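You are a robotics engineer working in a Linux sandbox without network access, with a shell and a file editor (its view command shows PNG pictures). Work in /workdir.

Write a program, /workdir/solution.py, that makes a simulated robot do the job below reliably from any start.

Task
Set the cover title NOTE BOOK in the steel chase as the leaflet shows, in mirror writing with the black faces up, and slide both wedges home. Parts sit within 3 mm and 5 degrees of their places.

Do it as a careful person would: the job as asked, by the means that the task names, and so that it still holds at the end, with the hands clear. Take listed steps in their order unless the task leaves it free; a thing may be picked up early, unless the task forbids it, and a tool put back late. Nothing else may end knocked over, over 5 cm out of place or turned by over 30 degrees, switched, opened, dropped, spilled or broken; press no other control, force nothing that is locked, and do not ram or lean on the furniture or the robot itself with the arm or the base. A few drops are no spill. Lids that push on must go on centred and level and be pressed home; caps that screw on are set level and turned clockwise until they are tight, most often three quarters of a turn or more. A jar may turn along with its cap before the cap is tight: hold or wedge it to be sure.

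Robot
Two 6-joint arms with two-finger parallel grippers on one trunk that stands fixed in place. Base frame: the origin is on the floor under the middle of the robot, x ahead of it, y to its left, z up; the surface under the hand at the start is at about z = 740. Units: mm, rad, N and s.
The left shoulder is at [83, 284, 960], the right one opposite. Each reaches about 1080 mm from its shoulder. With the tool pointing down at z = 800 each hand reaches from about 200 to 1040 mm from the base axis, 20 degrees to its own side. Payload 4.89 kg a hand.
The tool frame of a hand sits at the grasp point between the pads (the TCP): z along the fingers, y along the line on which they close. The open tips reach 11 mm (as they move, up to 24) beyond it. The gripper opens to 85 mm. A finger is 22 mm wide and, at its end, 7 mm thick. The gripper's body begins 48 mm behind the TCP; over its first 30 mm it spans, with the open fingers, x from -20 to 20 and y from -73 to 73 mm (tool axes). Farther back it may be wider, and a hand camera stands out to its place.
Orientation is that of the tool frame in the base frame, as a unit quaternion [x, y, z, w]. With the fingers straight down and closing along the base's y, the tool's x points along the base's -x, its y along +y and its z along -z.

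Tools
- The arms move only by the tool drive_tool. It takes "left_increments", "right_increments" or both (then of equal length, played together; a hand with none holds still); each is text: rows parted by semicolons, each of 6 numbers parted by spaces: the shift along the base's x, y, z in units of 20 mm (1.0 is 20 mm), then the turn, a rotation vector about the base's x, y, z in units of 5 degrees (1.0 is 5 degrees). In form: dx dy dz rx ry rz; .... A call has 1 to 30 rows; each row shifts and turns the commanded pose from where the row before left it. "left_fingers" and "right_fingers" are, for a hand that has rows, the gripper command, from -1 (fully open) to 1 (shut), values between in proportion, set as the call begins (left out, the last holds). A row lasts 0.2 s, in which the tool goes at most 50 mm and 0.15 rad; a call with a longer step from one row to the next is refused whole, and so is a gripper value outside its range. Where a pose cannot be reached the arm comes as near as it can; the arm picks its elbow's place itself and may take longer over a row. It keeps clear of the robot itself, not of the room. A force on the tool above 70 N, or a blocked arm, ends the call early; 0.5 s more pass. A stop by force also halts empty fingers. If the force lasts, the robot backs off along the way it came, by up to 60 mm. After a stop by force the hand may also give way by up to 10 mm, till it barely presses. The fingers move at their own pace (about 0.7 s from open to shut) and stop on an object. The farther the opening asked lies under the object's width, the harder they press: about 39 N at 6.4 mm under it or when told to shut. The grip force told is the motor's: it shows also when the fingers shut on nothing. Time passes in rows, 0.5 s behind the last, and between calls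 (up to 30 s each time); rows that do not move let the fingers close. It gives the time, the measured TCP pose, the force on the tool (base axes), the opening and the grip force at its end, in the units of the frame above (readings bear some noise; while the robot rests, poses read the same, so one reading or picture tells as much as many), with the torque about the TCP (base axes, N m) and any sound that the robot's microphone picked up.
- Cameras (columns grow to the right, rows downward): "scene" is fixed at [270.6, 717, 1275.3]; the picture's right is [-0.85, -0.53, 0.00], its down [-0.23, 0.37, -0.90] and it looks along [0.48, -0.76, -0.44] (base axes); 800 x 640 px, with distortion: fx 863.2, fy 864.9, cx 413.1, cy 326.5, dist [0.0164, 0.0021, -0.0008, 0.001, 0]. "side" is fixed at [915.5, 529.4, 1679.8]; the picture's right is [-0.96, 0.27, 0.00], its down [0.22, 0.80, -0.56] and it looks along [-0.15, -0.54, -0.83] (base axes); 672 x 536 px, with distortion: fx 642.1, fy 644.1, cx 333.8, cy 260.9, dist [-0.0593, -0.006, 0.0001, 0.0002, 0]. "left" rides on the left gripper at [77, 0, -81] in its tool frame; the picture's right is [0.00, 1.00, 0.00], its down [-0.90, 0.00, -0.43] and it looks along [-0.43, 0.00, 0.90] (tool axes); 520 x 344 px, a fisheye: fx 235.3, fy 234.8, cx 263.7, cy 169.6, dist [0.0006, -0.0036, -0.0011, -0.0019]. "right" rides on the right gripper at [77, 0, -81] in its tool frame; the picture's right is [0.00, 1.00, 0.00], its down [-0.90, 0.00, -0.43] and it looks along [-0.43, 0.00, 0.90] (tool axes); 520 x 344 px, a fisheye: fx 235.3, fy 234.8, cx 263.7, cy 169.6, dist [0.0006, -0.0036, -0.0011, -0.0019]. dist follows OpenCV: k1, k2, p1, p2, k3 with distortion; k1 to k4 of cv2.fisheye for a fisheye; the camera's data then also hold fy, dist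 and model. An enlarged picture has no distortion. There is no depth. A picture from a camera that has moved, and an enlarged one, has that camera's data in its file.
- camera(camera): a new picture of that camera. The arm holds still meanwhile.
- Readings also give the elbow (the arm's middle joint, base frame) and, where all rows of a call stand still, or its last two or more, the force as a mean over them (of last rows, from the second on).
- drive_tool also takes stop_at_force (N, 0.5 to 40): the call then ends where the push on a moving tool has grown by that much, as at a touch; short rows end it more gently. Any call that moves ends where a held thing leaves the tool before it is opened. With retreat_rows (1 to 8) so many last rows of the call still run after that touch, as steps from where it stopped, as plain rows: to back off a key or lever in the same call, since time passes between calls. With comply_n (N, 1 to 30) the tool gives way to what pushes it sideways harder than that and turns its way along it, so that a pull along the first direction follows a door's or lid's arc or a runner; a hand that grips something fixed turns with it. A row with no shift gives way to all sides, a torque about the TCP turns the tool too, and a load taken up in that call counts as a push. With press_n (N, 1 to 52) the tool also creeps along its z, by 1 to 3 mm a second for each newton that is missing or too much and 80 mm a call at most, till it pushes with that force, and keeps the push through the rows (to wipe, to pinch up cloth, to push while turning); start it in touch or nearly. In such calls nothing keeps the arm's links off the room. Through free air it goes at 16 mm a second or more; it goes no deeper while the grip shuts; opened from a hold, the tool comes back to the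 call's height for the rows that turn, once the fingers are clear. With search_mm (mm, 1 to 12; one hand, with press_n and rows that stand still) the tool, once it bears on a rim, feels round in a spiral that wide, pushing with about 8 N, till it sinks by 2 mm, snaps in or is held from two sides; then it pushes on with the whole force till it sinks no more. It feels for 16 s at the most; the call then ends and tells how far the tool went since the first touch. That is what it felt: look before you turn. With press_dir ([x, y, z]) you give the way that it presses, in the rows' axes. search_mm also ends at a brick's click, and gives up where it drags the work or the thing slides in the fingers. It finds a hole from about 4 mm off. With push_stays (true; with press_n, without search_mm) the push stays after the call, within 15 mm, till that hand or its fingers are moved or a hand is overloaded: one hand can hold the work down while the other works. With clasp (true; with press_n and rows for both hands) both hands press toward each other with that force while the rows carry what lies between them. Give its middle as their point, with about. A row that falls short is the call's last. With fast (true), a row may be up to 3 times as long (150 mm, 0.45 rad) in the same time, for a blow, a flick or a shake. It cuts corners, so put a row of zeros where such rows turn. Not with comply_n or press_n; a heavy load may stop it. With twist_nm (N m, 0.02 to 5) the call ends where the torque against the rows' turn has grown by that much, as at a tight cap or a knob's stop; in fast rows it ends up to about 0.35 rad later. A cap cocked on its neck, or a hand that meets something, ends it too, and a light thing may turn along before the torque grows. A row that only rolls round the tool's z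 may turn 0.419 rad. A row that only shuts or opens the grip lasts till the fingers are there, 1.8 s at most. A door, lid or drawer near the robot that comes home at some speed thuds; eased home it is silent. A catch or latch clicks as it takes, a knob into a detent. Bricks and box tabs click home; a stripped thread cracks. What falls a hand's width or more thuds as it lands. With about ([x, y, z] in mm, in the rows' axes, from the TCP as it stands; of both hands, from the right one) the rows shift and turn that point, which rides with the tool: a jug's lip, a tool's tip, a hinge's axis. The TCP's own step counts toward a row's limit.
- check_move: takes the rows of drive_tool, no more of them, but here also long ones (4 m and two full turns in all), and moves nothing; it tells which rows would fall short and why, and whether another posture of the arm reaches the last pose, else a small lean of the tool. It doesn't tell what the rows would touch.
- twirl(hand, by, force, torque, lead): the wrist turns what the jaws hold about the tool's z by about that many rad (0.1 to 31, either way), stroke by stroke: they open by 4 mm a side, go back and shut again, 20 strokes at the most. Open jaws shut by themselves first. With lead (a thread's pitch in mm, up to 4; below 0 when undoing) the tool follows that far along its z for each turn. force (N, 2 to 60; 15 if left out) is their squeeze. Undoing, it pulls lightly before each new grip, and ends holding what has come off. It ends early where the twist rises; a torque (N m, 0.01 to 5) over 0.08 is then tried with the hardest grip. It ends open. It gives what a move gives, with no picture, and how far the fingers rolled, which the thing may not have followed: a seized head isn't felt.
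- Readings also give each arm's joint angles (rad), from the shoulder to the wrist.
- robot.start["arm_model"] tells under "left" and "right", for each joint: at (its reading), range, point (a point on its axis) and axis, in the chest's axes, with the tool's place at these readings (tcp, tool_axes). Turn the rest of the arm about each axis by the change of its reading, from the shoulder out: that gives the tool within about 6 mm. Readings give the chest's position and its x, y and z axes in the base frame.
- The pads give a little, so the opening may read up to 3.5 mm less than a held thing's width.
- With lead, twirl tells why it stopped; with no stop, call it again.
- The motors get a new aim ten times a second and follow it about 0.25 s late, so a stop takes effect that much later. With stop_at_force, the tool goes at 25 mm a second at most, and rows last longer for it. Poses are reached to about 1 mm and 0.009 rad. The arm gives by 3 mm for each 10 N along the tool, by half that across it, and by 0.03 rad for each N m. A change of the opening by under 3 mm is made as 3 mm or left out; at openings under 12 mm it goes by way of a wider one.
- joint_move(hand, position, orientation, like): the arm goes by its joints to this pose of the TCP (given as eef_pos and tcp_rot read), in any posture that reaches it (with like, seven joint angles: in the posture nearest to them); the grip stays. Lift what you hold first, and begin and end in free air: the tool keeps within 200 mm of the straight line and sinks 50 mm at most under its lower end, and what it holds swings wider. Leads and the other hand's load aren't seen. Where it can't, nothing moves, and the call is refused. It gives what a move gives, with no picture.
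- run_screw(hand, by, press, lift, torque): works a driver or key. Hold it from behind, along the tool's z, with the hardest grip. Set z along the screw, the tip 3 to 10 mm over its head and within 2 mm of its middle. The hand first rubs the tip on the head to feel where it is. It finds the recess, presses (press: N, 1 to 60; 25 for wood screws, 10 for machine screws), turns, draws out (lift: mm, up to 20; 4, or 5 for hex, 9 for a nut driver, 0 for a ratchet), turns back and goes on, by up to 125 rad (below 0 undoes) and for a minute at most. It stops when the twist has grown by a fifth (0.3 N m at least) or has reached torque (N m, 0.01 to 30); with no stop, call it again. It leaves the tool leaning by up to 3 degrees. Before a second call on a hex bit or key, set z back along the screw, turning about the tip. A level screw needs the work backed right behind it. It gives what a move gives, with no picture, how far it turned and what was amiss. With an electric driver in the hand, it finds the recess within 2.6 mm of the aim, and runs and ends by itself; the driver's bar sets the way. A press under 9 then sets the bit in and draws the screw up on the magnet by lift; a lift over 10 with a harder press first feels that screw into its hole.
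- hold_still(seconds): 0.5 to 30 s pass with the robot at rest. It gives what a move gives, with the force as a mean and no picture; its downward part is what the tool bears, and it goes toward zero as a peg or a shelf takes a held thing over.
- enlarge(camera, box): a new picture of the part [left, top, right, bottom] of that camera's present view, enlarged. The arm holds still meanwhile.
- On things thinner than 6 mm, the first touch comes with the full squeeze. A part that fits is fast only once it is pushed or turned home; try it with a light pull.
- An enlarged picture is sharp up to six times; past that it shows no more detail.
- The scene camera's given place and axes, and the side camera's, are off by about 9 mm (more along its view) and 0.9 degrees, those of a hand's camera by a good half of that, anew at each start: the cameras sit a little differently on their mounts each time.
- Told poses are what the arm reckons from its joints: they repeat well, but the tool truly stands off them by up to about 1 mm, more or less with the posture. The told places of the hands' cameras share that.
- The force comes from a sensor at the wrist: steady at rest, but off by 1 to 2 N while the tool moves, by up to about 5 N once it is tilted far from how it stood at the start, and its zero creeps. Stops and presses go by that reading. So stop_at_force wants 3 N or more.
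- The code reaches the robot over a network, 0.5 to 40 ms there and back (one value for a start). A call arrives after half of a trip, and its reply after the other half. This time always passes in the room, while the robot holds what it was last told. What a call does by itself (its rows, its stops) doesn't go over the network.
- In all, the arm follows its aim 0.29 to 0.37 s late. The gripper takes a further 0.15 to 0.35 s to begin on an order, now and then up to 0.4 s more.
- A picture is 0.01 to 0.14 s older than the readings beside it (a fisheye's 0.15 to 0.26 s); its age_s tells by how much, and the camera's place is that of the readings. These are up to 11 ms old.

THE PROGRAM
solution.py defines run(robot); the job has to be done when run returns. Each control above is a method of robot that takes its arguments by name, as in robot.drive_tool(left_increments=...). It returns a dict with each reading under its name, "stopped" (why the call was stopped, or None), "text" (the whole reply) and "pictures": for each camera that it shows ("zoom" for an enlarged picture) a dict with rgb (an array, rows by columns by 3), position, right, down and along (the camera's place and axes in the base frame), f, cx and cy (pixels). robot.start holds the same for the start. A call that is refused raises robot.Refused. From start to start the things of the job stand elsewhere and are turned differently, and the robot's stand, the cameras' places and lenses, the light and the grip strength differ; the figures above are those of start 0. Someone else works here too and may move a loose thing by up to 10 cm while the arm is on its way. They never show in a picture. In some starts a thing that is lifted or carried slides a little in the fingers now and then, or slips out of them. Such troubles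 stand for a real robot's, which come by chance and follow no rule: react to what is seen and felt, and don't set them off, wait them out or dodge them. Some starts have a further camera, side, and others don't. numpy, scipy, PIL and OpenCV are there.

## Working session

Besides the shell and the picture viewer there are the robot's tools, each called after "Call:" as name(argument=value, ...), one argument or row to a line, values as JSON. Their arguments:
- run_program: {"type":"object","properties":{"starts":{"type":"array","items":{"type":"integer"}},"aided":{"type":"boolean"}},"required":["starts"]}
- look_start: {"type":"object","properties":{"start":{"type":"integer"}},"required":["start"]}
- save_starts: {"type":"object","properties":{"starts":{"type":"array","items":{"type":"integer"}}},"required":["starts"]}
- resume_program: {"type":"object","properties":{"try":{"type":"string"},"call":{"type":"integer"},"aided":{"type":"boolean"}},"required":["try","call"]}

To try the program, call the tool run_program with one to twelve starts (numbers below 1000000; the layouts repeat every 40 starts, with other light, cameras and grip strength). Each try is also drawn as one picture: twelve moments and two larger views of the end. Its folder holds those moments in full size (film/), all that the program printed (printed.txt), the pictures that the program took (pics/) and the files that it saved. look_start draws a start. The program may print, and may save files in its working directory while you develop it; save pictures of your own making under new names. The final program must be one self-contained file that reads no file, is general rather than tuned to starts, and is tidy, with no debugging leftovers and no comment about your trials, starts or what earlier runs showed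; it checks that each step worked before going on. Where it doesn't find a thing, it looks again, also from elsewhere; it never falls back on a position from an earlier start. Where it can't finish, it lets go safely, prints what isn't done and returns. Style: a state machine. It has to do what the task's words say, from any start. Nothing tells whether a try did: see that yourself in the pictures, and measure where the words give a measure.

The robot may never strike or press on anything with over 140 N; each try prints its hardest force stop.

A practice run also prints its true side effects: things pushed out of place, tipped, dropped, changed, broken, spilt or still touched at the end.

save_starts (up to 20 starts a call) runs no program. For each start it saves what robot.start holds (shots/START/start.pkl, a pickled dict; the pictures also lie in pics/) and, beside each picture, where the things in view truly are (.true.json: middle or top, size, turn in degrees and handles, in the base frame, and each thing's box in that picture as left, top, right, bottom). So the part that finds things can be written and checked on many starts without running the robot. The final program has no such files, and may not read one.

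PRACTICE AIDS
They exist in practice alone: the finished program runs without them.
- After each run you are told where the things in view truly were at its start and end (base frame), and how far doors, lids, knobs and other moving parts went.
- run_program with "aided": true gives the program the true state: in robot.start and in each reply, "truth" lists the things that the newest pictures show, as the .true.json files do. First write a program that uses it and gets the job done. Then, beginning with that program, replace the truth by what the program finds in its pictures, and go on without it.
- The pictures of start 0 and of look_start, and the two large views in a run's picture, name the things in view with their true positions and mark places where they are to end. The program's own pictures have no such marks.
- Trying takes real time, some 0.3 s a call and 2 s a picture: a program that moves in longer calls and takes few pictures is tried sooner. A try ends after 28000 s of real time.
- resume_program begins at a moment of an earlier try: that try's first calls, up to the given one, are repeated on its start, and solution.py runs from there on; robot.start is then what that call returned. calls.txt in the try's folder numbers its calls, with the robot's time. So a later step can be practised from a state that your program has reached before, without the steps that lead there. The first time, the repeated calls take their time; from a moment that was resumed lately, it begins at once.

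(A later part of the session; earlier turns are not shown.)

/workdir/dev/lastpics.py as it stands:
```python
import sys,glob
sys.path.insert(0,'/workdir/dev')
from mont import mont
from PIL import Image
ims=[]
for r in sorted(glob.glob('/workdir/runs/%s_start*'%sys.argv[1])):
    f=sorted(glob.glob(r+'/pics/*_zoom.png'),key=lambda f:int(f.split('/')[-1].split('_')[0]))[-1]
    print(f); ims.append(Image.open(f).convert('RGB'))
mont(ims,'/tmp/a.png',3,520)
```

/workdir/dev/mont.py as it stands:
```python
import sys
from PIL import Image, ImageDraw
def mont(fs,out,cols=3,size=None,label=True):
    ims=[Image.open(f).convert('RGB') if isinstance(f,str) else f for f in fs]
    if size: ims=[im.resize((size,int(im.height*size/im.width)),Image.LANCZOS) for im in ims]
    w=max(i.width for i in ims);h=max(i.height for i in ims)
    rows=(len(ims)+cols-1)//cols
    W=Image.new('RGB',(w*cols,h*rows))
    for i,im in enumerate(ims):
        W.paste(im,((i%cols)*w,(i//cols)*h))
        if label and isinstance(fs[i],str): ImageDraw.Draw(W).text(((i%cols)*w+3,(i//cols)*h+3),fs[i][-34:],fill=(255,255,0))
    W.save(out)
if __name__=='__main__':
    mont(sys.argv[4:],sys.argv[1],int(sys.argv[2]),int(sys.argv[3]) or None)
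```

Call:
run_program(
  starts=[2030,2031,2032,2033,2034,2035],
)

```text
start 2030: the program ran to its end; ended at 1196 s after 573 calls; force stops 0; side effects: none; picture: runs/037_start2030/film.png
truly, at the start (base frame, mm): steel chase middle [681.0, -120.0, 761.0], turned -90.0 degrees; long beech bar middle [866.0, -378.0, 761.0], turned -89.0 degrees; short beech block middle [592.0, -278.0, 761.0], turned 38.0 degrees; lead spacer middle [562.0, -94.0, 761.0], turned -42.0 degrees; brass letter e middle [692.0, 116.0, 764.0], turned 129.0 degrees; brass letter t middle [717.0, 39.0, 764.0], turned -153.0 degrees; brass letter o middle [796.0, 195.0, 764.0], turned 44.0 degrees; brass letter n middle [571.0, 15.0, 764.0], turned 179.0 degrees; lead spacer middle [766.0, 249.0, 761.0], turned 38.0 degrees; brass letter k middle [839.0, 15.0, 764.0], turned 8.0 degrees; brass letter o middle [671.0, 275.0, 764.0], turned -21.0 degrees; brass letter o middle [610.0, 228.0, 764.0], turned -33.0 degrees; brass letter b middle [688.0, 196.0, 764.0], turned -92.0 degrees; brass line rule middle [768.0, -410.0, 764.0], turned 86.0 degrees; short tapered stick middle [637.0, -448.0, 761.0], turned -7.0 degrees; long tapered stick middle [710.0, -360.0, 761.0], turned -90.0 degrees
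truly, at the end (base frame, mm): steel chase middle [681.0, -120.0, 761.0], turned -90.0 degrees; long beech bar middle [736.0, -101.0, 768.0], turned -90.0 degrees; short beech block middle [697.0, -50.0, 768.0], turned 90.0 degrees; lead spacer middle [714.0, -73.0, 768.0], turned 90.0 degrees; brass letter e middle [714.0, -91.0, 771.0], turned -90.0 degrees; brass letter t middle [714.0, -110.0, 771.0], turned -90.0 degrees; brass letter o middle [714.0, -131.0, 771.0], turned -90.0 degrees; brass letter n middle [714.0, -155.0, 771.0], turned 90.0 degrees; lead spacer middle [680.0, -73.0, 768.0], turned -90.0 degrees; brass letter k middle [680.0, -94.0, 771.0], turned -90.0 degrees; brass letter o middle [680.0, -138.0, 771.0], turned -90.0 degrees; brass letter o middle [680.0, -116.0, 771.0], turned -90.0 degrees; brass letter b middle [680.0, -159.0, 771.0], turned -90.0 degrees; brass line rule middle [697.0, -116.0, 771.0], turned 90.0 degrees; short tapered stick middle [707.0, -179.0, 768.0], turned -90.0 degrees; long tapered stick middle [647.0, -101.0, 768.0], turned -90.0 degrees
Trouble in step pick: the fingers met something
The forme is set and locked.

start 2031: the program ran to its end; ended at 1255 s after 588 calls; force stops 0; side effects: none; picture: runs/037_start2031/film.png
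truly, at the start (base frame, mm): steel chase middle [616.0, -301.0, 761.0], turned 175.0 degrees; long beech bar middle [760.0, -540.0, 761.0], turned -98.0 degrees; short beech block middle [514.0, -465.0, 761.0], turned 163.0 degrees; lead spacer middle [575.0, -10.0, 761.0], turned -37.0 degrees; brass letter e middle [813.0, -7.0, 764.0], turned -51.0 degrees; brass letter t middle [659.0, -131.0, 764.0], turned 157.0 degrees; brass letter o middle [752.0, 120.0, 764.0], turned -124.0 degrees; brass letter n middle [486.0, 61.0, 753.0], turned 74.0 degrees; lead spacer middle [618.0, 86.0, 761.0], turned 77.0 degrees; brass letter k middle [774.0, -124.0, 764.0], turned -94.0 degrees; brass letter o middle [783.0, 38.0, 764.0], turned 82.0 degrees; brass letter o middle [596.0, -148.0, 764.0], turned -134.0 degrees; brass letter b middle [856.0, 24.0, 749.0], turned 157.0 degrees; brass line rule middle [721.0, -510.0, 764.0], turned -90.0 degrees; short tapered stick middle [525.0, -561.0, 761.0], turned -89.0 degrees; long tapered stick middle [660.0, -510.0, 761.0], turned -90.0 degrees
truly, at the end (base frame, mm): steel chase middle [616.0, -301.0, 761.0], turned 175.0 degrees; long beech bar middle [602.0, -245.0, 768.0], turned 175.0 degrees; short beech block middle [547.0, -279.0, 768.0], turned 175.0 degrees; lead spacer middle [572.0, -265.0, 768.0], turned -5.0 degrees; brass letter e middle [589.0, -266.0, 771.0], turned -5.0 degrees; brass letter t middle [608.0, -268.0, 771.0], turned -4.0 degrees; brass letter o middle [634.0, -303.0, 771.0], turned -4.0 degrees; brass letter n middle [654.0, -271.0, 771.0], turned 176.0 degrees; lead spacer middle [569.0, -298.0, 768.0], turned -4.0 degrees; brass letter k middle [590.0, -300.0, 771.0], turned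 -4.0 degrees; brass letter o middle [629.0, -269.0, 771.0], turned -4.0 degrees; brass letter o middle [612.0, -302.0, 771.0], turned 176.0 degrees; brass letter b middle [655.0, -305.0, 771.0], turned -4.0 degrees; brass line rule middle [613.0, -285.0, 771.0], turned 176.0 degrees; short tapered stick middle [677.0, -280.0, 768.0], turned -4.0 degrees; long tapered stick middle [594.0, -334.0, 768.0], turned -5.0 degrees
Trouble in step carry: the part slipped out of the fingers
Trouble in step carry: the part slipped out of the fingers
The forme is set and locked.

start 2032: the program ran to its end; ended at 1251 s after 589 calls; force stops 0; side effects: none; picture: runs/037_start2032/film.png
truly, at the start (base frame, mm): steel chase middle [731.0, -220.0, 761.0], turned -90.0 degrees; long beech bar middle [844.0, -557.0, 761.0], turned -177.0 degrees; short beech block middle [586.0, -446.0, 756.0], turned -56.0 degrees; lead spacer middle [632.0, 61.0, 761.0], turned -120.0 degrees; brass letter e middle [717.0, 20.0, 764.0], turned -174.0 degrees; brass letter t middle [815.0, 172.0, 764.0], turned -11.0 degrees; brass letter o middle [885.0, 131.0, 764.0], turned -30.0 degrees; brass letter n middle [583.0, -52.0, 753.0], turned 99.0 degrees; lead spacer middle [850.0, 67.0, 761.0], turned -168.0 degrees; brass letter k middle [794.0, -41.0, 764.0], turned 75.0 degrees; brass letter o middle [922.0, 84.0, 764.0], turned 126.0 degrees; brass letter o middle [574.0, -213.0, 752.0], turned 88.0 degrees; brass letter b middle [741.0, -77.0, 764.0], turned 148.0 degrees; brass line rule middle [830.0, -482.0, 764.0], turned 112.0 degrees; short tapered stick middle [571.0, -264.0, 750.0], turned -128.0 degrees; long tapered stick middle [761.0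, -460.0, 761.0], turned -90.0 degrees
truly, at the end (base frame, mm): steel chase middle [731.0, -220.0, 761.0], turned -90.0 degrees; long beech bar middle [786.0, -201.0, 768.0], turned 90.0 degrees; short beech block middle [747.0, -150.0, 768.0], turned -90.0 degrees; lead spacer middle [764.0, -173.0, 768.0], turned -90.0 degrees; brass letter e middle [764.0, -190.0, 771.0], turned -90.0 degrees; brass letter t middle [764.0, -209.0, 771.0], turned -90.0 degrees; brass letter o middle [730.0, -238.0, 771.0], turned 90.0 degrees; brass letter n middle [764.0, -255.0, 771.0], turned -90.0 degrees; lead spacer middle [730.0, -173.0, 768.0], turned -90.0 degrees; brass letter k middle [730.0, -193.0, 771.0], turned -90.0 degrees; brass letter o middle [730.0, -216.0, 771.0], turned -90.0 degrees; brass letter o middle [764.0, -230.0, 771.0], turned -90.0 degrees; brass letter b middle [730.0, -258.0, 771.0], turned -90.0 degrees; brass line rule middle [747.0, -216.0, 771.0], turned 90.0 degrees; short tapered stick middle [757.0, -278.0, 768.0], turned -90.0 degrees; long tapered stick middle [697.0, -201.0, 768.0], turned -90.0 degrees
The forme is set and locked.

start 2033: the program ran to its end; ended at 1393 s after 652 calls; force stops 0; side effects: none; picture: runs/037_start2033/film.png
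truly, at the start (base frame, mm): steel chase middle [781.0, -270.0, 761.0], turned -90.0 degrees; long beech bar middle [987.0, -561.0, 760.0], turned 51.0 degrees; short beech block middle [704.0, -507.0, 761.0], turned -177.0 degrees; lead spacer middle [641.0, 25.0, 748.0], turned -161.0 degrees; brass letter e middle [866.0, 105.0, 764.0], turned 79.0 degrees; brass letter t middle [803.0, 62.0, 764.0], turned 38.0 degrees; brass letter o middle [897.0, 61.0, 764.0], turned 47.0 degrees; brass letter n middle [633.0, -268.0, 753.0], turned -21.0 degrees; lead spacer middle [888.0, -43.0, 761.0], turned -43.0 degrees; brass letter k middle [904.0, -380.0, 764.0], turned -106.0 degrees; brass letter o middle [820.0, -24.0, 764.0], turned 85.0 degrees; brass letter o middle [670.0, -418.0, 764.0], turned 11.0 degrees; brass letter b middle [932.0, -34.0, 764.0], turned 104.0 degrees; brass line rule middle [871.0, -510.0, 764.0], turned -90.0 degrees; short tapered stick middle [666.0, -588.0, 761.0], turned -50.0 degrees; long tapered stick middle [771.0, -569.0, 761.0], turned -98.0 degrees
truly, at the end (base frame, mm): steel chase middle [781.0, -269.0, 761.0], turned -90.0 degrees; long beech bar middle [836.0, -251.0, 768.0], turned 90.0 degrees; short beech block middle [797.0, -199.0, 768.0], turned 90.0 degrees; lead spacer middle [780.0, -223.0, 768.0], turned 90.0 degrees; brass letter e middle [814.0, -240.0, 771.0], turned -90.0 degrees; brass letter t middle [814.0, -259.0, 771.0], turned -90.0 degrees; brass letter o middle [780.0, -288.0, 771.0], turned -90.0 degrees; brass letter n middle [814.0, -305.0, 771.0], turned -90.0 degrees; lead spacer middle [814.0, -223.0, 768.0], turned 90.0 degrees; brass letter k middle [780.0, -243.0, 771.0], turned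 -90.0 degrees; brass letter o middle [780.0, -266.0, 771.0], turned -90.0 degrees; brass letter o middle [814.0, -280.0, 771.0], turned -90.0 degrees; brass letter b middle [780.0, -308.0, 771.0], turned -90.0 degrees; brass line rule middle [797.0, -265.0, 771.0], turned -90.0 degrees; short tapered stick middle [807.0, -328.0, 768.0], turned -90.0 degrees; long tapered stick middle [747.0, -251.0, 768.0], turned -90.0 degrees
Trouble in step pick: the part slipped out of the fingers
Trouble in step carry: the part slipped out of the fingers
Trouble in step carry: the part slipped out of the fingers
Trouble in step carry: the part slipped out of the fingers
The forme is set and locked.

start 2034: the program ran to its end; ended at 1396 s after 654 calls; force stops 0; side effects: none; picture: runs/037_start2034/film.png
truly, at the start (base frame, mm): steel chase middle [640.0, -108.0, 761.0], turned -89.0 degrees; long beech bar middle [809.0, -357.0, 761.0], turned -164.0 degrees; short beech block middle [518.0, -317.0, 761.0], turned -145.0 degrees; lead spacer middle [487.0, 1.0, 753.0], turned 114.0 degrees; brass letter e middle [769.0, 303.0, 764.0], turned 108.0 degrees; brass letter t middle [649.0, 188.0, 764.0], turned 16.0 degrees; brass letter o middle [754.0, 174.0, 764.0], turned 124.0 degrees; brass letter n middle [516.0, 135.0, 764.0], turned -48.0 degrees; lead spacer middle [796.0, 237.0, 761.0], turned 52.0 degrees; brass letter k middle [713.0, 120.0, 764.0], turned -19.0 degrees; brass letter o middle [660.0, 278.0, 764.0], turned -32.0 degrees; brass letter o middle [571.0, 125.0, 764.0], turned 114.0 degrees; brass letter b middle [728.0, 231.0, 764.0], turned -15.0 degrees; brass line rule middle [663.0, -419.0, 764.0], turned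 151.0 degrees; short tapered stick middle [485.0, -171.0, 750.0], turned 94.0 degrees; long tapered stick middle [661.0, -310.0, 761.0], turned -90.0 degrees
truly, at the end (base frame, mm): steel chase middle [640.0, -108.0, 761.0], turned -89.0 degrees; long beech bar middle [695.0, -89.0, 768.0], turned 91.0 degrees; short beech block middle [654.0, -38.0, 768.0], turned 91.0 degrees; lead spacer middle [638.0, -61.0, 768.0], turned -89.0 degrees; brass letter e middle [672.0, -78.0, 771.0], turned -89.0 degrees; brass letter t middle [672.0, -97.0, 771.0], turned -89.0 degrees; brass letter o middle [639.0, -104.0, 771.0], turned -89.0 degrees; brass letter n middle [673.0, -142.0, 771.0], turned 91.0 degrees; lead spacer middle [672.0, -61.0, 768.0], turned -89.0 degrees; brass letter k middle [639.0, -82.0, 771.0], turned -89.0 degrees; brass letter o middle [639.0, -126.0, 771.0], turned -89.0 degrees; brass letter o middle [673.0, -118.0, 771.0], turned 91.0 degrees; brass letter b middle [640.0, -147.0, 771.0], turned -89.0 degrees; brass line rule middle [656.0, -103.0, 771.0], turned 91.0 degrees; short tapered stick middle [667.0, -166.0, 768.0], turned -89.0 degrees; long tapered stick middle [606.0, -89.0, 768.0], turned -89.0 degrees
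Trouble in step carry: the part slipped out of the fingers
Trouble in step pick: the part slipped out of the fingers
Trouble in step carry: the part slipped out of the fingers
The forme is set and locked.

start 2035: the program ran to its end; ended at 1230 s after 571 calls; force stops 0; side effects: none; picture: runs/037_start2035/film.png
truly, at the start (base frame, mm): steel chase middle [681.0, -270.0, 761.0], turned -90.0 degrees; long beech bar middle [840.0, -497.0, 761.0], turned -111.0 degrees; short beech block middle [537.0, -333.0, 755.0], turned 39.0 degrees; lead spacer middle [539.0, 33.0, 748.0], turned -29.0 degrees; brass letter e middle [738.0, 4.0, 764.0], turned -94.0 degrees; brass letter t middle [825.0, 6.0, 764.0], turned 29.0 degrees; brass letter o middle [688.0, 77.0, 764.0], turned 116.0 degrees; brass letter n middle [541.0, -20.0, 753.0], turned 70.0 degrees; lead spacer middle [892.0, 1.0, 749.0], turned 180.0 degrees; brass letter k middle [730.0, -114.0, 764.0], turned -44.0 degrees; brass letter o middle [685.0, 4.0, 764.0], turned 10.0 degrees; brass letter o middle [533.0, -239.0, 752.0], turned -172.0 degrees; brass letter b middle [811.0, 76.0, 764.0], turned -16.0 degrees; brass line rule middle [771.0, -510.0, 764.0], turned -90.0 degrees; short tapered stick middle [531.0, -435.0, 749.0], turned 17.0 degrees; long tapered stick middle [662.0, -600.0, 761.0], turned -145.0 degrees
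truly, at the end (base frame, mm): steel chase middle [681.0, -269.0, 761.0], turned -90.0 degrees; long beech bar middle [736.0, -251.0, 768.0], turned -90.0 degrees; short beech block middle [697.0, -199.0, 768.0], turned -90.0 degrees; lead spacer middle [714.0, -223.0, 768.0], turned -90.0 degrees; brass letter e middle [714.0, -240.0, 771.0], turned -90.0 degrees; brass letter t middle [714.0, -259.0, 771.0], turned -90.0 degrees; brass letter o middle [680.0, -288.0, 771.0], turned 90.0 degrees; brass letter n middle [714.0, -305.0, 771.0], turned 90.0 degrees; lead spacer middle [680.0, -223.0, 768.0], turned 90.0 degrees; brass letter k middle [680.0, -243.0, 771.0], turned -90.0 degrees; brass letter o middle [680.0, -266.0, 771.0], turned -90.0 degrees; brass letter o middle [714.0, -280.0, 771.0], turned 90.0 degrees; brass letter b middle [680.0, -308.0, 771.0], turned -90.0 degrees; brass line rule middle [697.0, -265.0, 771.0], turned 90.0 degrees; short tapered stick middle [707.0, -328.0, 768.0], turned -90.0 degrees; long tapered stick middle [647.0, -250.0, 768.0], turned -90.0 degrees
The forme is set and locked.
```

```bash
cd /workdir && cmp solution.py dev/final_036.py && echo same && python3 dev/lastpics.py 037 && ls -la /tmp/a.png && wc solution.py
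```

```text
same
/workdir/runs/037_start2030/pics/629_zoom.png
/workdir/runs/037_start2031/pics/645_zoom.png
/workdir/runs/037_start2032/pics/648_zoom.png
/workdir/runs/037_start2033/pics/711_zoom.png
/workdir/runs/037_start2034/pics/713_zoom.png
/workdir/runs/037_start2035/pics/627_zoom.png
-rw-r--r-- 1 agent agent 1911271 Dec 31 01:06 /tmp/a.png
  2174  13546 112192 solution.py
```

View /tmp/a.png

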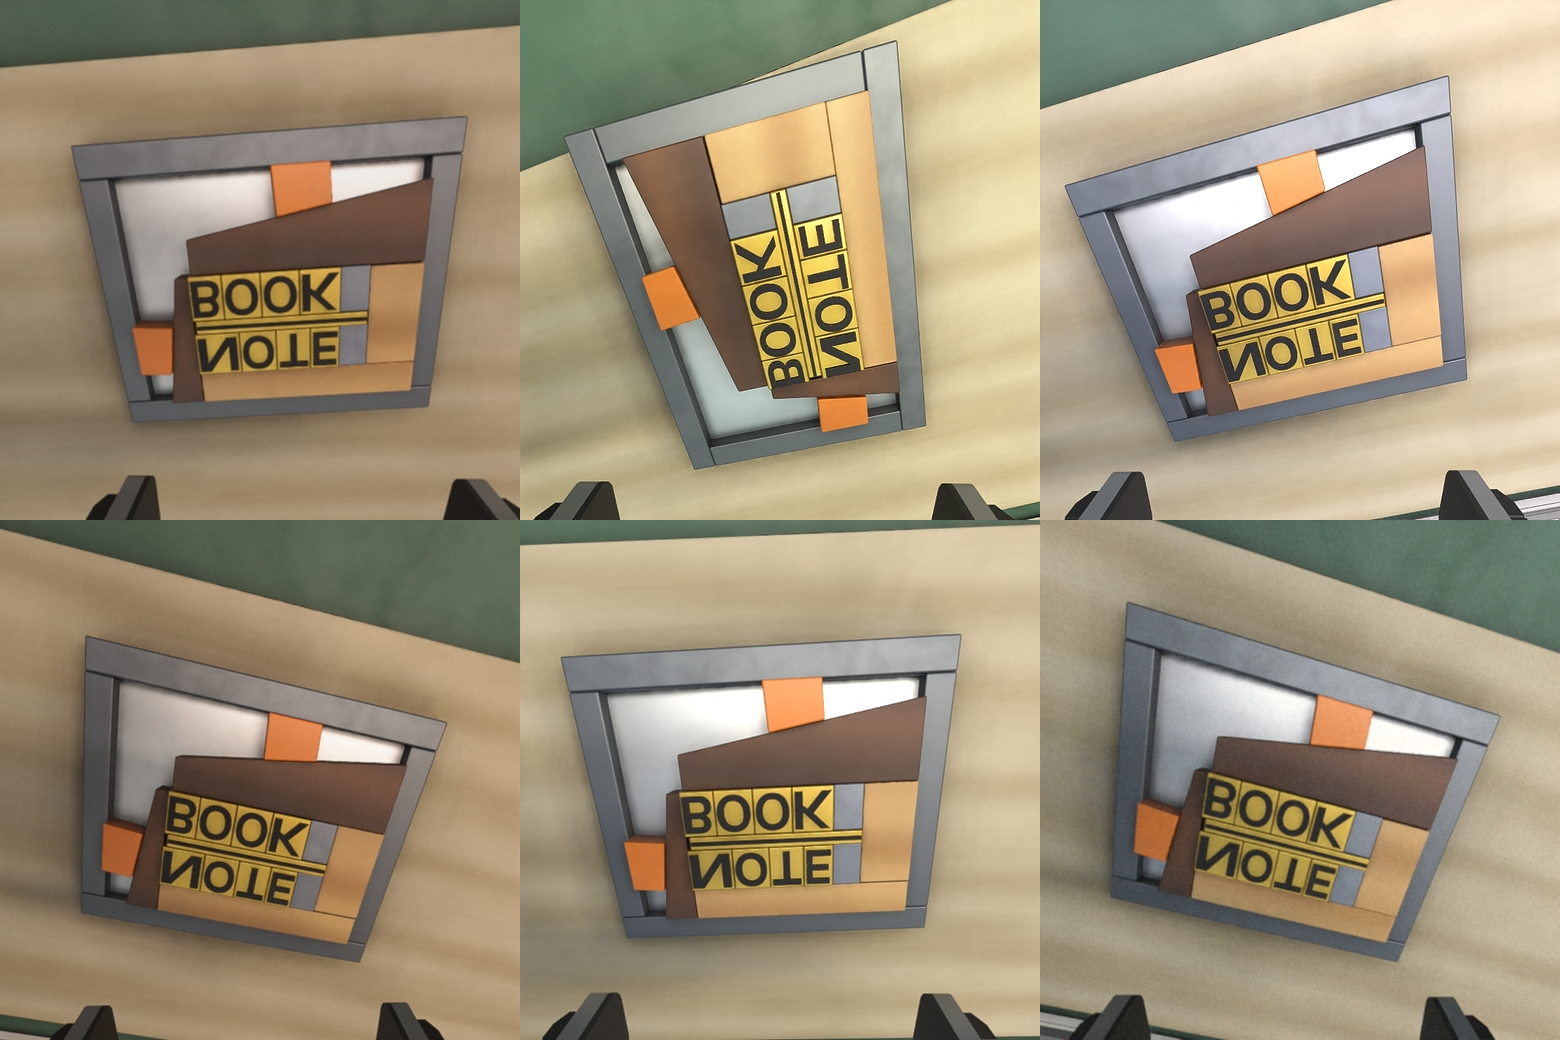

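Call:
run_program(
  starts=[2036,2037,2038,2039,2040,2041],
)

```text
start 2036: the program ran to its end; ended at 1393 s after 625 calls; force stops 0; side effects: none; picture: runs/038_start2036/film.png
truly, at the start (base frame, mm): steel chase middle [781.0, -70.0, 761.0], turned -90.0 degrees; long beech bar middle [958.0, -337.0, 761.0], turned 100.0 degrees; short beech block middle [657.0, -304.0, 760.0], turned 62.0 degrees; lead spacer middle [704.0, 161.0, 761.0], turned 110.0 degrees; brass letter e middle [957.0, 153.0, 764.0], turned 175.0 degrees; brass letter t middle [827.0, 310.0, 764.0], turned -14.0 degrees; brass letter o middle [793.0, 104.0, 764.0], turned 106.0 degrees; brass letter n middle [673.0, 240.0, 764.0], turned 4.0 degrees; lead spacer middle [900.0, 228.0, 761.0], turned 109.0 degrees; brass letter k middle [951.0, -164.0, 764.0], turned -19.0 degrees; brass letter o middle [785.0, 190.0, 764.0], turned -61.0 degrees; brass letter o middle [631.0, 116.0, 752.0], turned 42.0 degrees; brass letter b middle [943.0, 253.0, 764.0], turned -69.0 degrees; brass line rule middle [865.0, -385.0, 764.0], turned 84.0 degrees; short tapered stick middle [696.0, -388.0, 761.0], turned -144.0 degrees; long tapered stick middle [810.0, -310.0, 761.0], turned -90.0 degrees
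truly, at the end (base frame, mm): steel chase middle [781.0, -70.0, 761.0], turned -90.0 degrees; long beech bar middle [836.0, -51.0, 768.0], turned 90.0 degrees; short beech block middle [797.0, 0.0, 768.0], turned 90.0 degrees; lead spacer middle [813.0, -23.0, 768.0], turned 90.0 degrees; brass letter e middle [813.0, -41.0, 771.0], turned -90.0 degrees; brass letter t middle [813.0, -60.0, 771.0], turned -90.0 degrees; brass letter o middle [813.0, -81.0, 771.0], turned 90.0 degrees; brass letter n middle [813.0, -105.0, 771.0], turned -90.0 degrees; lead spacer middle [780.0, -23.0, 768.0], turned -90.0 degrees; brass letter k middle [780.0, -44.0, 771.0], turned -90.0 degrees; brass letter o middle [780.0, -88.0, 771.0], turned 90.0 degrees; brass letter o middle [780.0, -66.0, 771.0], turned 90.0 degrees; brass letter b middle [780.0, -109.0, 771.0], turned -90.0 degrees; brass line rule middle [797.0, -65.0, 771.0], turned -90.0 degrees; short tapered stick middle [807.0, -129.0, 768.0], turned -90.0 degrees; long tapered stick middle [747.0, -51.0, 768.0], turned -90.0 degrees
Trouble in step pick: the fingers met something
Trouble in step pick: the part slipped out of the fingers
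The forme is set and locked.

start 2037: the program ran to its end; ended at 1271 s after 600 calls; force stops 0; side effects: none; picture: runs/038_start2037/film.png
truly, at the start (base frame, mm): steel chase middle [681.0, -120.0, 761.0], turned -90.0 degrees; long beech bar middle [697.0, -452.0, 761.0], turned -57.0 degrees; short beech block middle [544.0, -192.0, 757.0], turned 110.0 degrees; lead spacer middle [525.0, 80.0, 749.0], turned 115.0 degrees; brass letter e middle [701.0, 248.0, 764.0], turned 163.0 degrees; brass letter t middle [907.0, 151.0, 753.0], turned -82.0 degrees; brass letter o middle [664.0, 38.0, 764.0], turned -54.0 degrees; brass letter n middle [645.0, 253.0, 764.0], turned 100.0 degrees; lead spacer middle [780.0, 249.0, 761.0], turned -91.0 degrees; brass letter k middle [834.0, -17.0, 764.0], turned -90.0 degrees; brass letter o middle [757.0, 161.0, 764.0], turned 30.0 degrees; brass letter o middle [563.0, 235.0, 764.0], turned 160.0 degrees; brass letter b middle [828.0, 175.0, 764.0], turned -132.0 degrees; brass line rule middle [782.0, -367.0, 764.0], turned 83.0 degrees; short tapered stick middle [530.0, -265.0, 755.0], turned -56.0 degrees; long tapered stick middle [661.0, -302.0, 761.0], turned -163.0 degrees
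truly, at the end (base frame, mm): steel chase middle [681.0, -120.0, 761.0], turned -90.0 degrees; long beech bar middle [736.0, -101.0, 768.0], turned -90.0 degrees; short beech block middle [697.0, -50.0, 768.0], turned 90.0 degrees; lead spacer middle [713.0, -73.0, 768.0], turned -90.0 degrees; brass letter e middle [713.0, -91.0, 771.0], turned -90.0 degrees; brass letter t middle [713.0, -110.0, 771.0], turned -90.0 degrees; brass letter o middle [713.0, -131.0, 771.0], turned -90.0 degrees; brass letter n middle [713.0, -155.0, 771.0], turned 90.0 degrees; lead spacer middle [680.0, -73.0, 768.0], turned 90.0 degrees; brass letter k middle [680.0, -94.0, 771.0], turned -90.0 degrees; brass letter o middle [680.0, -116.0, 771.0], turned 90.0 degrees; brass letter o middle [680.0, -138.0, 771.0], turned 90.0 degrees; brass letter b middle [680.0, -159.0, 771.0], turned -90.0 degrees; brass line rule middle [697.0, -116.0, 771.0], turned -90.0 degrees; short tapered stick middle [707.0, -179.0, 768.0], turned -90.0 degrees; long tapered stick middle [647.0, -101.0, 768.0], turned -90.0 degrees
The forme is set and locked.

start 2038: the program ran to its end; ended at 1107 s after 538 calls; force stops 0; side effects: none; picture: runs/038_start2038/film.png
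truly, at the start (base frame, mm): steel chase middle [631.0, -170.0, 761.0], turned -90.0 degrees; long beech bar middle [803.0, -466.0, 761.0], turned 160.0 degrees; short beech block middle [491.0, -86.0, 749.0], turned -179.0 degrees; lead spacer middle [533.0, 222.0, 761.0], turned 156.0 degrees; brass letter e middle [749.0, 130.0, 764.0], turned 21.0 degrees; brass letter t middle [786.0, 144.0, 764.0], turned -172.0 degrees; brass letter o middle [740.0, 179.0, 764.0], turned 166.0 degrees; brass letter n middle [499.0, 78.0, 759.0], turned -53.0 degrees; lead spacer middle [621.0, 208.0, 761.0], turned 128.0 degrees; brass letter k middle [746.0, -12.0, 764.0], turned -90.0 degrees; brass letter o middle [707.0, 131.0, 764.0], turned -65.0 degrees; brass letter o middle [482.0, -237.0, 753.0], turned -110.0 degrees; brass letter b middle [629.0, -41.0, 764.0], turned -156.0 degrees; brass line rule middle [721.0, -410.0, 764.0], turned -90.0 degrees; short tapered stick middle [532.0, -441.0, 761.0], turned -51.0 degrees; long tapered stick middle [632.0, -446.0, 761.0], turned 67.0 degrees
truly, at the end (base frame, mm): steel chase middle [631.0, -170.0, 761.0], turned -90.0 degrees; long beech bar middle [686.0, -151.0, 768.0], turned 90.0 degrees; short beech block middle [647.0, -100.0, 768.0], turned -90.0 degrees; lead spacer middle [630.0, -123.0, 768.0], turned 90.0 degrees; brass letter e middle [664.0, -140.0, 771.0], turned -90.0 degrees; brass letter t middle [664.0, -159.0, 771.0], turned -90.0 degrees; brass letter o middle [630.0, -166.0, 771.0], turned 90.0 degrees; brass letter n middle [664.0, -205.0, 771.0], turned -90.0 degrees; lead spacer middle [664.0, -123.0, 768.0], turned -90.0 degrees; brass letter k middle [630.0, -143.0, 771.0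], turned -90.0 degrees; brass letter o middle [664.0, -181.0, 771.0], turned -90.0 degrees; brass letter o middle [630.0, -188.0, 771.0], turned -90.0 degrees; brass letter b middle [630.0, -209.0, 771.0], turned -90.0 degrees; brass line rule middle [647.0, -165.0, 771.0], turned 90.0 degrees; short tapered stick middle [657.0, -229.0, 768.0], turned -90.0 degrees; long tapered stick middle [597.0, -151.0, 768.0], turned -90.0 degrees
Trouble in step pick: the fingers met something
Trouble in step pick: the fingers did not close on the part
The forme is set and locked.

start 2039: the program ran to its end; ended at 1207 s after 571 calls; force stops 0; side effects: none; picture: runs/038_start2039/film.png
truly, at the start (base frame, mm): steel chase middle [681.0, -70.0, 761.0], turned -90.0 degrees; long beech bar middle [861.0, -338.0, 761.0], turned 160.0 degrees; short beech block middle [547.0, -150.0, 755.0], turned 5.0 degrees; lead spacer middle [645.0, 61.0, 761.0], turned -20.0 degrees; brass letter e middle [842.0, 291.0, 764.0], turned 98.0 degrees; brass letter t middle [681.0, 135.0, 764.0], turned 11.0 degrees; brass letter o middle [702.0, 197.0, 764.0], turned -9.0 degrees; brass letter n middle [568.0, 100.0, 764.0], turned 66.0 degrees; lead spacer middle [808.0, 241.0, 761.0], turned -80.0 degrees; brass letter k middle [797.0, -194.0, 764.0], turned -23.0 degrees; brass letter o middle [685.0, 282.0, 764.0], turned 45.0 degrees; brass letter o middle [533.0, 257.0, 752.0], turned -63.0 degrees; brass letter b middle [798.0, 310.0, 764.0], turned -162.0 degrees; brass line rule middle [771.0, -310.0, 764.0], turned -90.0 degrees; short tapered stick middle [655.0, -229.0, 761.0], turned 179.0 degrees; long tapered stick middle [662.0, -394.0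, 761.0], turned -163.0 degrees
truly, at the end (base frame, mm): steel chase middle [681.0, -70.0, 761.0], turned -90.0 degrees; long beech bar middle [736.0, -51.0, 768.0], turned 90.0 degrees; short beech block middle [697.0, 0.0, 768.0], turned -90.0 degrees; lead spacer middle [713.0, -23.0, 768.0], turned 90.0 degrees; brass letter e middle [713.0, -40.0, 771.0], turned -90.0 degrees; brass letter t middle [713.0, -59.0, 771.0], turned -90.0 degrees; brass letter o middle [713.0, -81.0, 771.0], turned 90.0 degrees; brass letter n middle [713.0, -105.0, 771.0], turned -90.0 degrees; lead spacer middle [680.0, -23.0, 768.0], turned 90.0 degrees; brass letter k middle [680.0, -43.0, 771.0], turned -90.0 degrees; brass letter o middle [680.0, -66.0, 771.0], turned -90.0 degrees; brass letter o middle [680.0, -88.0, 771.0], turned -90.0 degrees; brass letter b middle [680.0, -109.0, 771.0], turned -90.0 degrees; brass line rule middle [697.0, -66.0, 771.0], turned 90.0 degrees; short tapered stick middle [707.0, -129.0, 768.0], turned -90.0 degrees; long tapered stick middle [647.0, -51.0, 768.0], turned -90.0 degrees
Trouble in step pick: the fingers did not close on the part
The forme is set and locked.

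start 2040: the program ran to its end; ended at 1676 s after 735 calls; force stops 0; side effects: none; picture: runs/038_start2040/film.png
truly, at the start (base frame, mm): steel chase middle [745.0, -159.0, 761.0], turned 76.0 degrees; long beech bar middle [942.0, -414.0, 759.0], turned -126.0 degrees; short beech block middle [602.0, 18.0, 759.0], turned 113.0 degrees; lead spacer middle [582.0, 215.0, 749.0], turned 80.0 degrees; brass letter e middle [954.0, 164.0, 749.0], turned -64.0 degrees; brass letter t middle [740.0, 212.0, 764.0], turned 137.0 degrees; brass letter o middle [754.0, 262.0, 764.0], turned 32.0 degrees; brass letter n middle [679.0, 168.0, 764.0], turned 118.0 degrees; lead spacer middle [859.0, 170.0, 761.0], turned -90.0 degrees; brass letter k middle [802.0, -12.0, 764.0], turned 8.0 degrees; brass letter o middle [719.0, 48.0, 764.0], turned -177.0 degrees; brass letter o middle [615.0, 263.0, 764.0], turned -25.0 degrees; brass letter b middle [805.0, 252.0, 764.0], turned 117.0 degrees; brass line rule middle [821.0, -360.0, 764.0], turned -90.0 degrees; short tapered stick middle [579.0, -257.0, 755.0], turned -60.0 degrees; long tapered stick middle [760.0, -360.0, 761.0], turned -90.0 degrees
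truly, at the end (base frame, mm): steel chase middle [745.0, -159.0, 761.0], turned 76.0 degrees; long beech bar middle [803.0, -155.0, 768.0], turned 76.0 degrees; short beech block middle [778.0, -95.0, 768.0], turned 76.0 degrees; lead spacer middle [756.0, -113.0, 768.0], turned 76.0 degrees; brass letter e middle [784.0, -138.0, 771.0], turned -104.0 degrees; brass letter t middle [779.0, -157.0, 771.0], turned -104.0 degrees; brass letter o middle [745.0, -155.0, 771.0], turned 76.0 degrees; brass letter n middle [768.0, -201.0, 771.0], turned 76.0 degrees; lead spacer middle [788.0, -122.0, 768.0], turned 76.0 degrees; brass letter k middle [751.0, -133.0, 771.0], turned -104.0 degrees; brass letter o middle [774.0, -177.0, 771.0], turned 76.0 degrees; brass letter o middle [740.0, -176.0, 771.0], turned -104.0 degrees; brass letter b middle [735.0, -196.0, 771.0], turned -104.0 degrees; brass line rule middle [761.0, -159.0, 771.0], turned 76.0 degrees; short tapered stick middle [755.0, -222.0, 768.0], turned -104.0 degrees; long tapered stick middle [717.0, -132.0, 768.0], turned -104.0 degrees
Trouble in step pick: the part slipped out of the fingers
Trouble in step carry: the part slipped out of the fingers
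Trouble in step carry: the part slipped out of the fingers
Trouble in step pick: the part slipped out of the fingers
Trouble in step carry: the part slipped out of the fingers
Trouble in step pick: the fingers did not close on the part
The forme is set and locked.

start 2041: the program ran to its end; ended at 1274 s after 598 calls; force stops 0; side effects: none; picture: runs/038_start2041/film.png
truly, at the start (base frame, mm): steel chase middle [730.0, -263.0, 761.0], turned -88.0 degrees; long beech bar middle [920.0, -514.0, 761.0], turned -84.0 degrees; short beech block middle [694.0, -472.0, 761.0], turned 9.0 degrees; lead spacer middle [669.0, 45.0, 761.0], turned -170.0 degrees; brass letter e middle [819.0, 126.0, 764.0], turned -88.0 degrees; brass letter t middle [731.0, 99.0, 764.0], turned -49.0 degrees; brass letter o middle [779.0, 7.0, 764.0], turned -54.0 degrees; brass letter n middle [625.0, 150.0, 764.0], turned -92.0 degrees; lead spacer middle [869.0, 135.0, 761.0], turned -34.0 degrees; brass letter k middle [857.0, -120.0, 764.0], turned 127.0 degrees; brass letter o middle [906.0, 51.0, 764.0], turned -23.0 degrees; brass letter o middle [594.0, -28.0, 752.0], turned 70.0 degrees; brass letter b middle [756.0, 153.0, 764.0], turned -49.0 degrees; brass line rule middle [824.0, -488.0, 764.0], turned 88.0 degrees; short tapered stick middle [590.0, -322.0, 757.0], turned -74.0 degrees; long tapered stick middle [760.0, -460.0, 761.0], turned -90.0 degrees
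truly, at the end (base frame, mm): steel chase middle [730.0, -263.0, 761.0], turned -89.0 degrees; long beech bar middle [785.0, -243.0, 768.0], turned 91.0 degrees; short beech block middle [744.0, -192.0, 768.0], turned -89.0 degrees; lead spacer middle [728.0, -216.0, 768.0], turned -89.0 degrees; brass letter e middle [762.0, -233.0, 771.0], turned -89.0 degrees; brass letter t middle [762.0, -252.0, 771.0], turned -89.0 degrees; brass letter o middle [729.0, -259.0, 771.0], turned 91.0 degrees; brass letter n middle [763.0, -297.0, 771.0], turned 91.0 degrees; lead spacer middle [761.0, -215.0, 768.0], turned -89.0 degrees; brass letter k middle [728.0, -237.0, 771.0], turned -89.0 degrees; brass letter o middle [730.0, -281.0, 771.0], turned -89.0 degrees; brass letter o middle [763.0, -273.0, 771.0], turned 91.0 degrees; brass letter b middle [730.0, -302.0, 771.0], turned -88.0 degrees; brass line rule middle [746.0, -259.0, 771.0], turned 91.0 degrees; short tapered stick middle [758.0, -321.0, 768.0], turned -88.0 degrees; long tapered stick middle [695.0, -245.0, 768.0], turned -89.0 degrees
The forme is set and locked.
```

```bash
cd /workdir && python3 dev/lastpics.py 038
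```

```text
/workdir/runs/038_start2036/pics/685_zoom.png
/workdir/runs/038_start2037/pics/658_zoom.png
/workdir/runs/038_start2038/pics/594_zoom.png
/workdir/runs/038_start2039/pics/627_zoom.png
/workdir/runs/038_start2040/pics/795_zoom.png
/workdir/runs/038_start2041/pics/653_zoom.png
```

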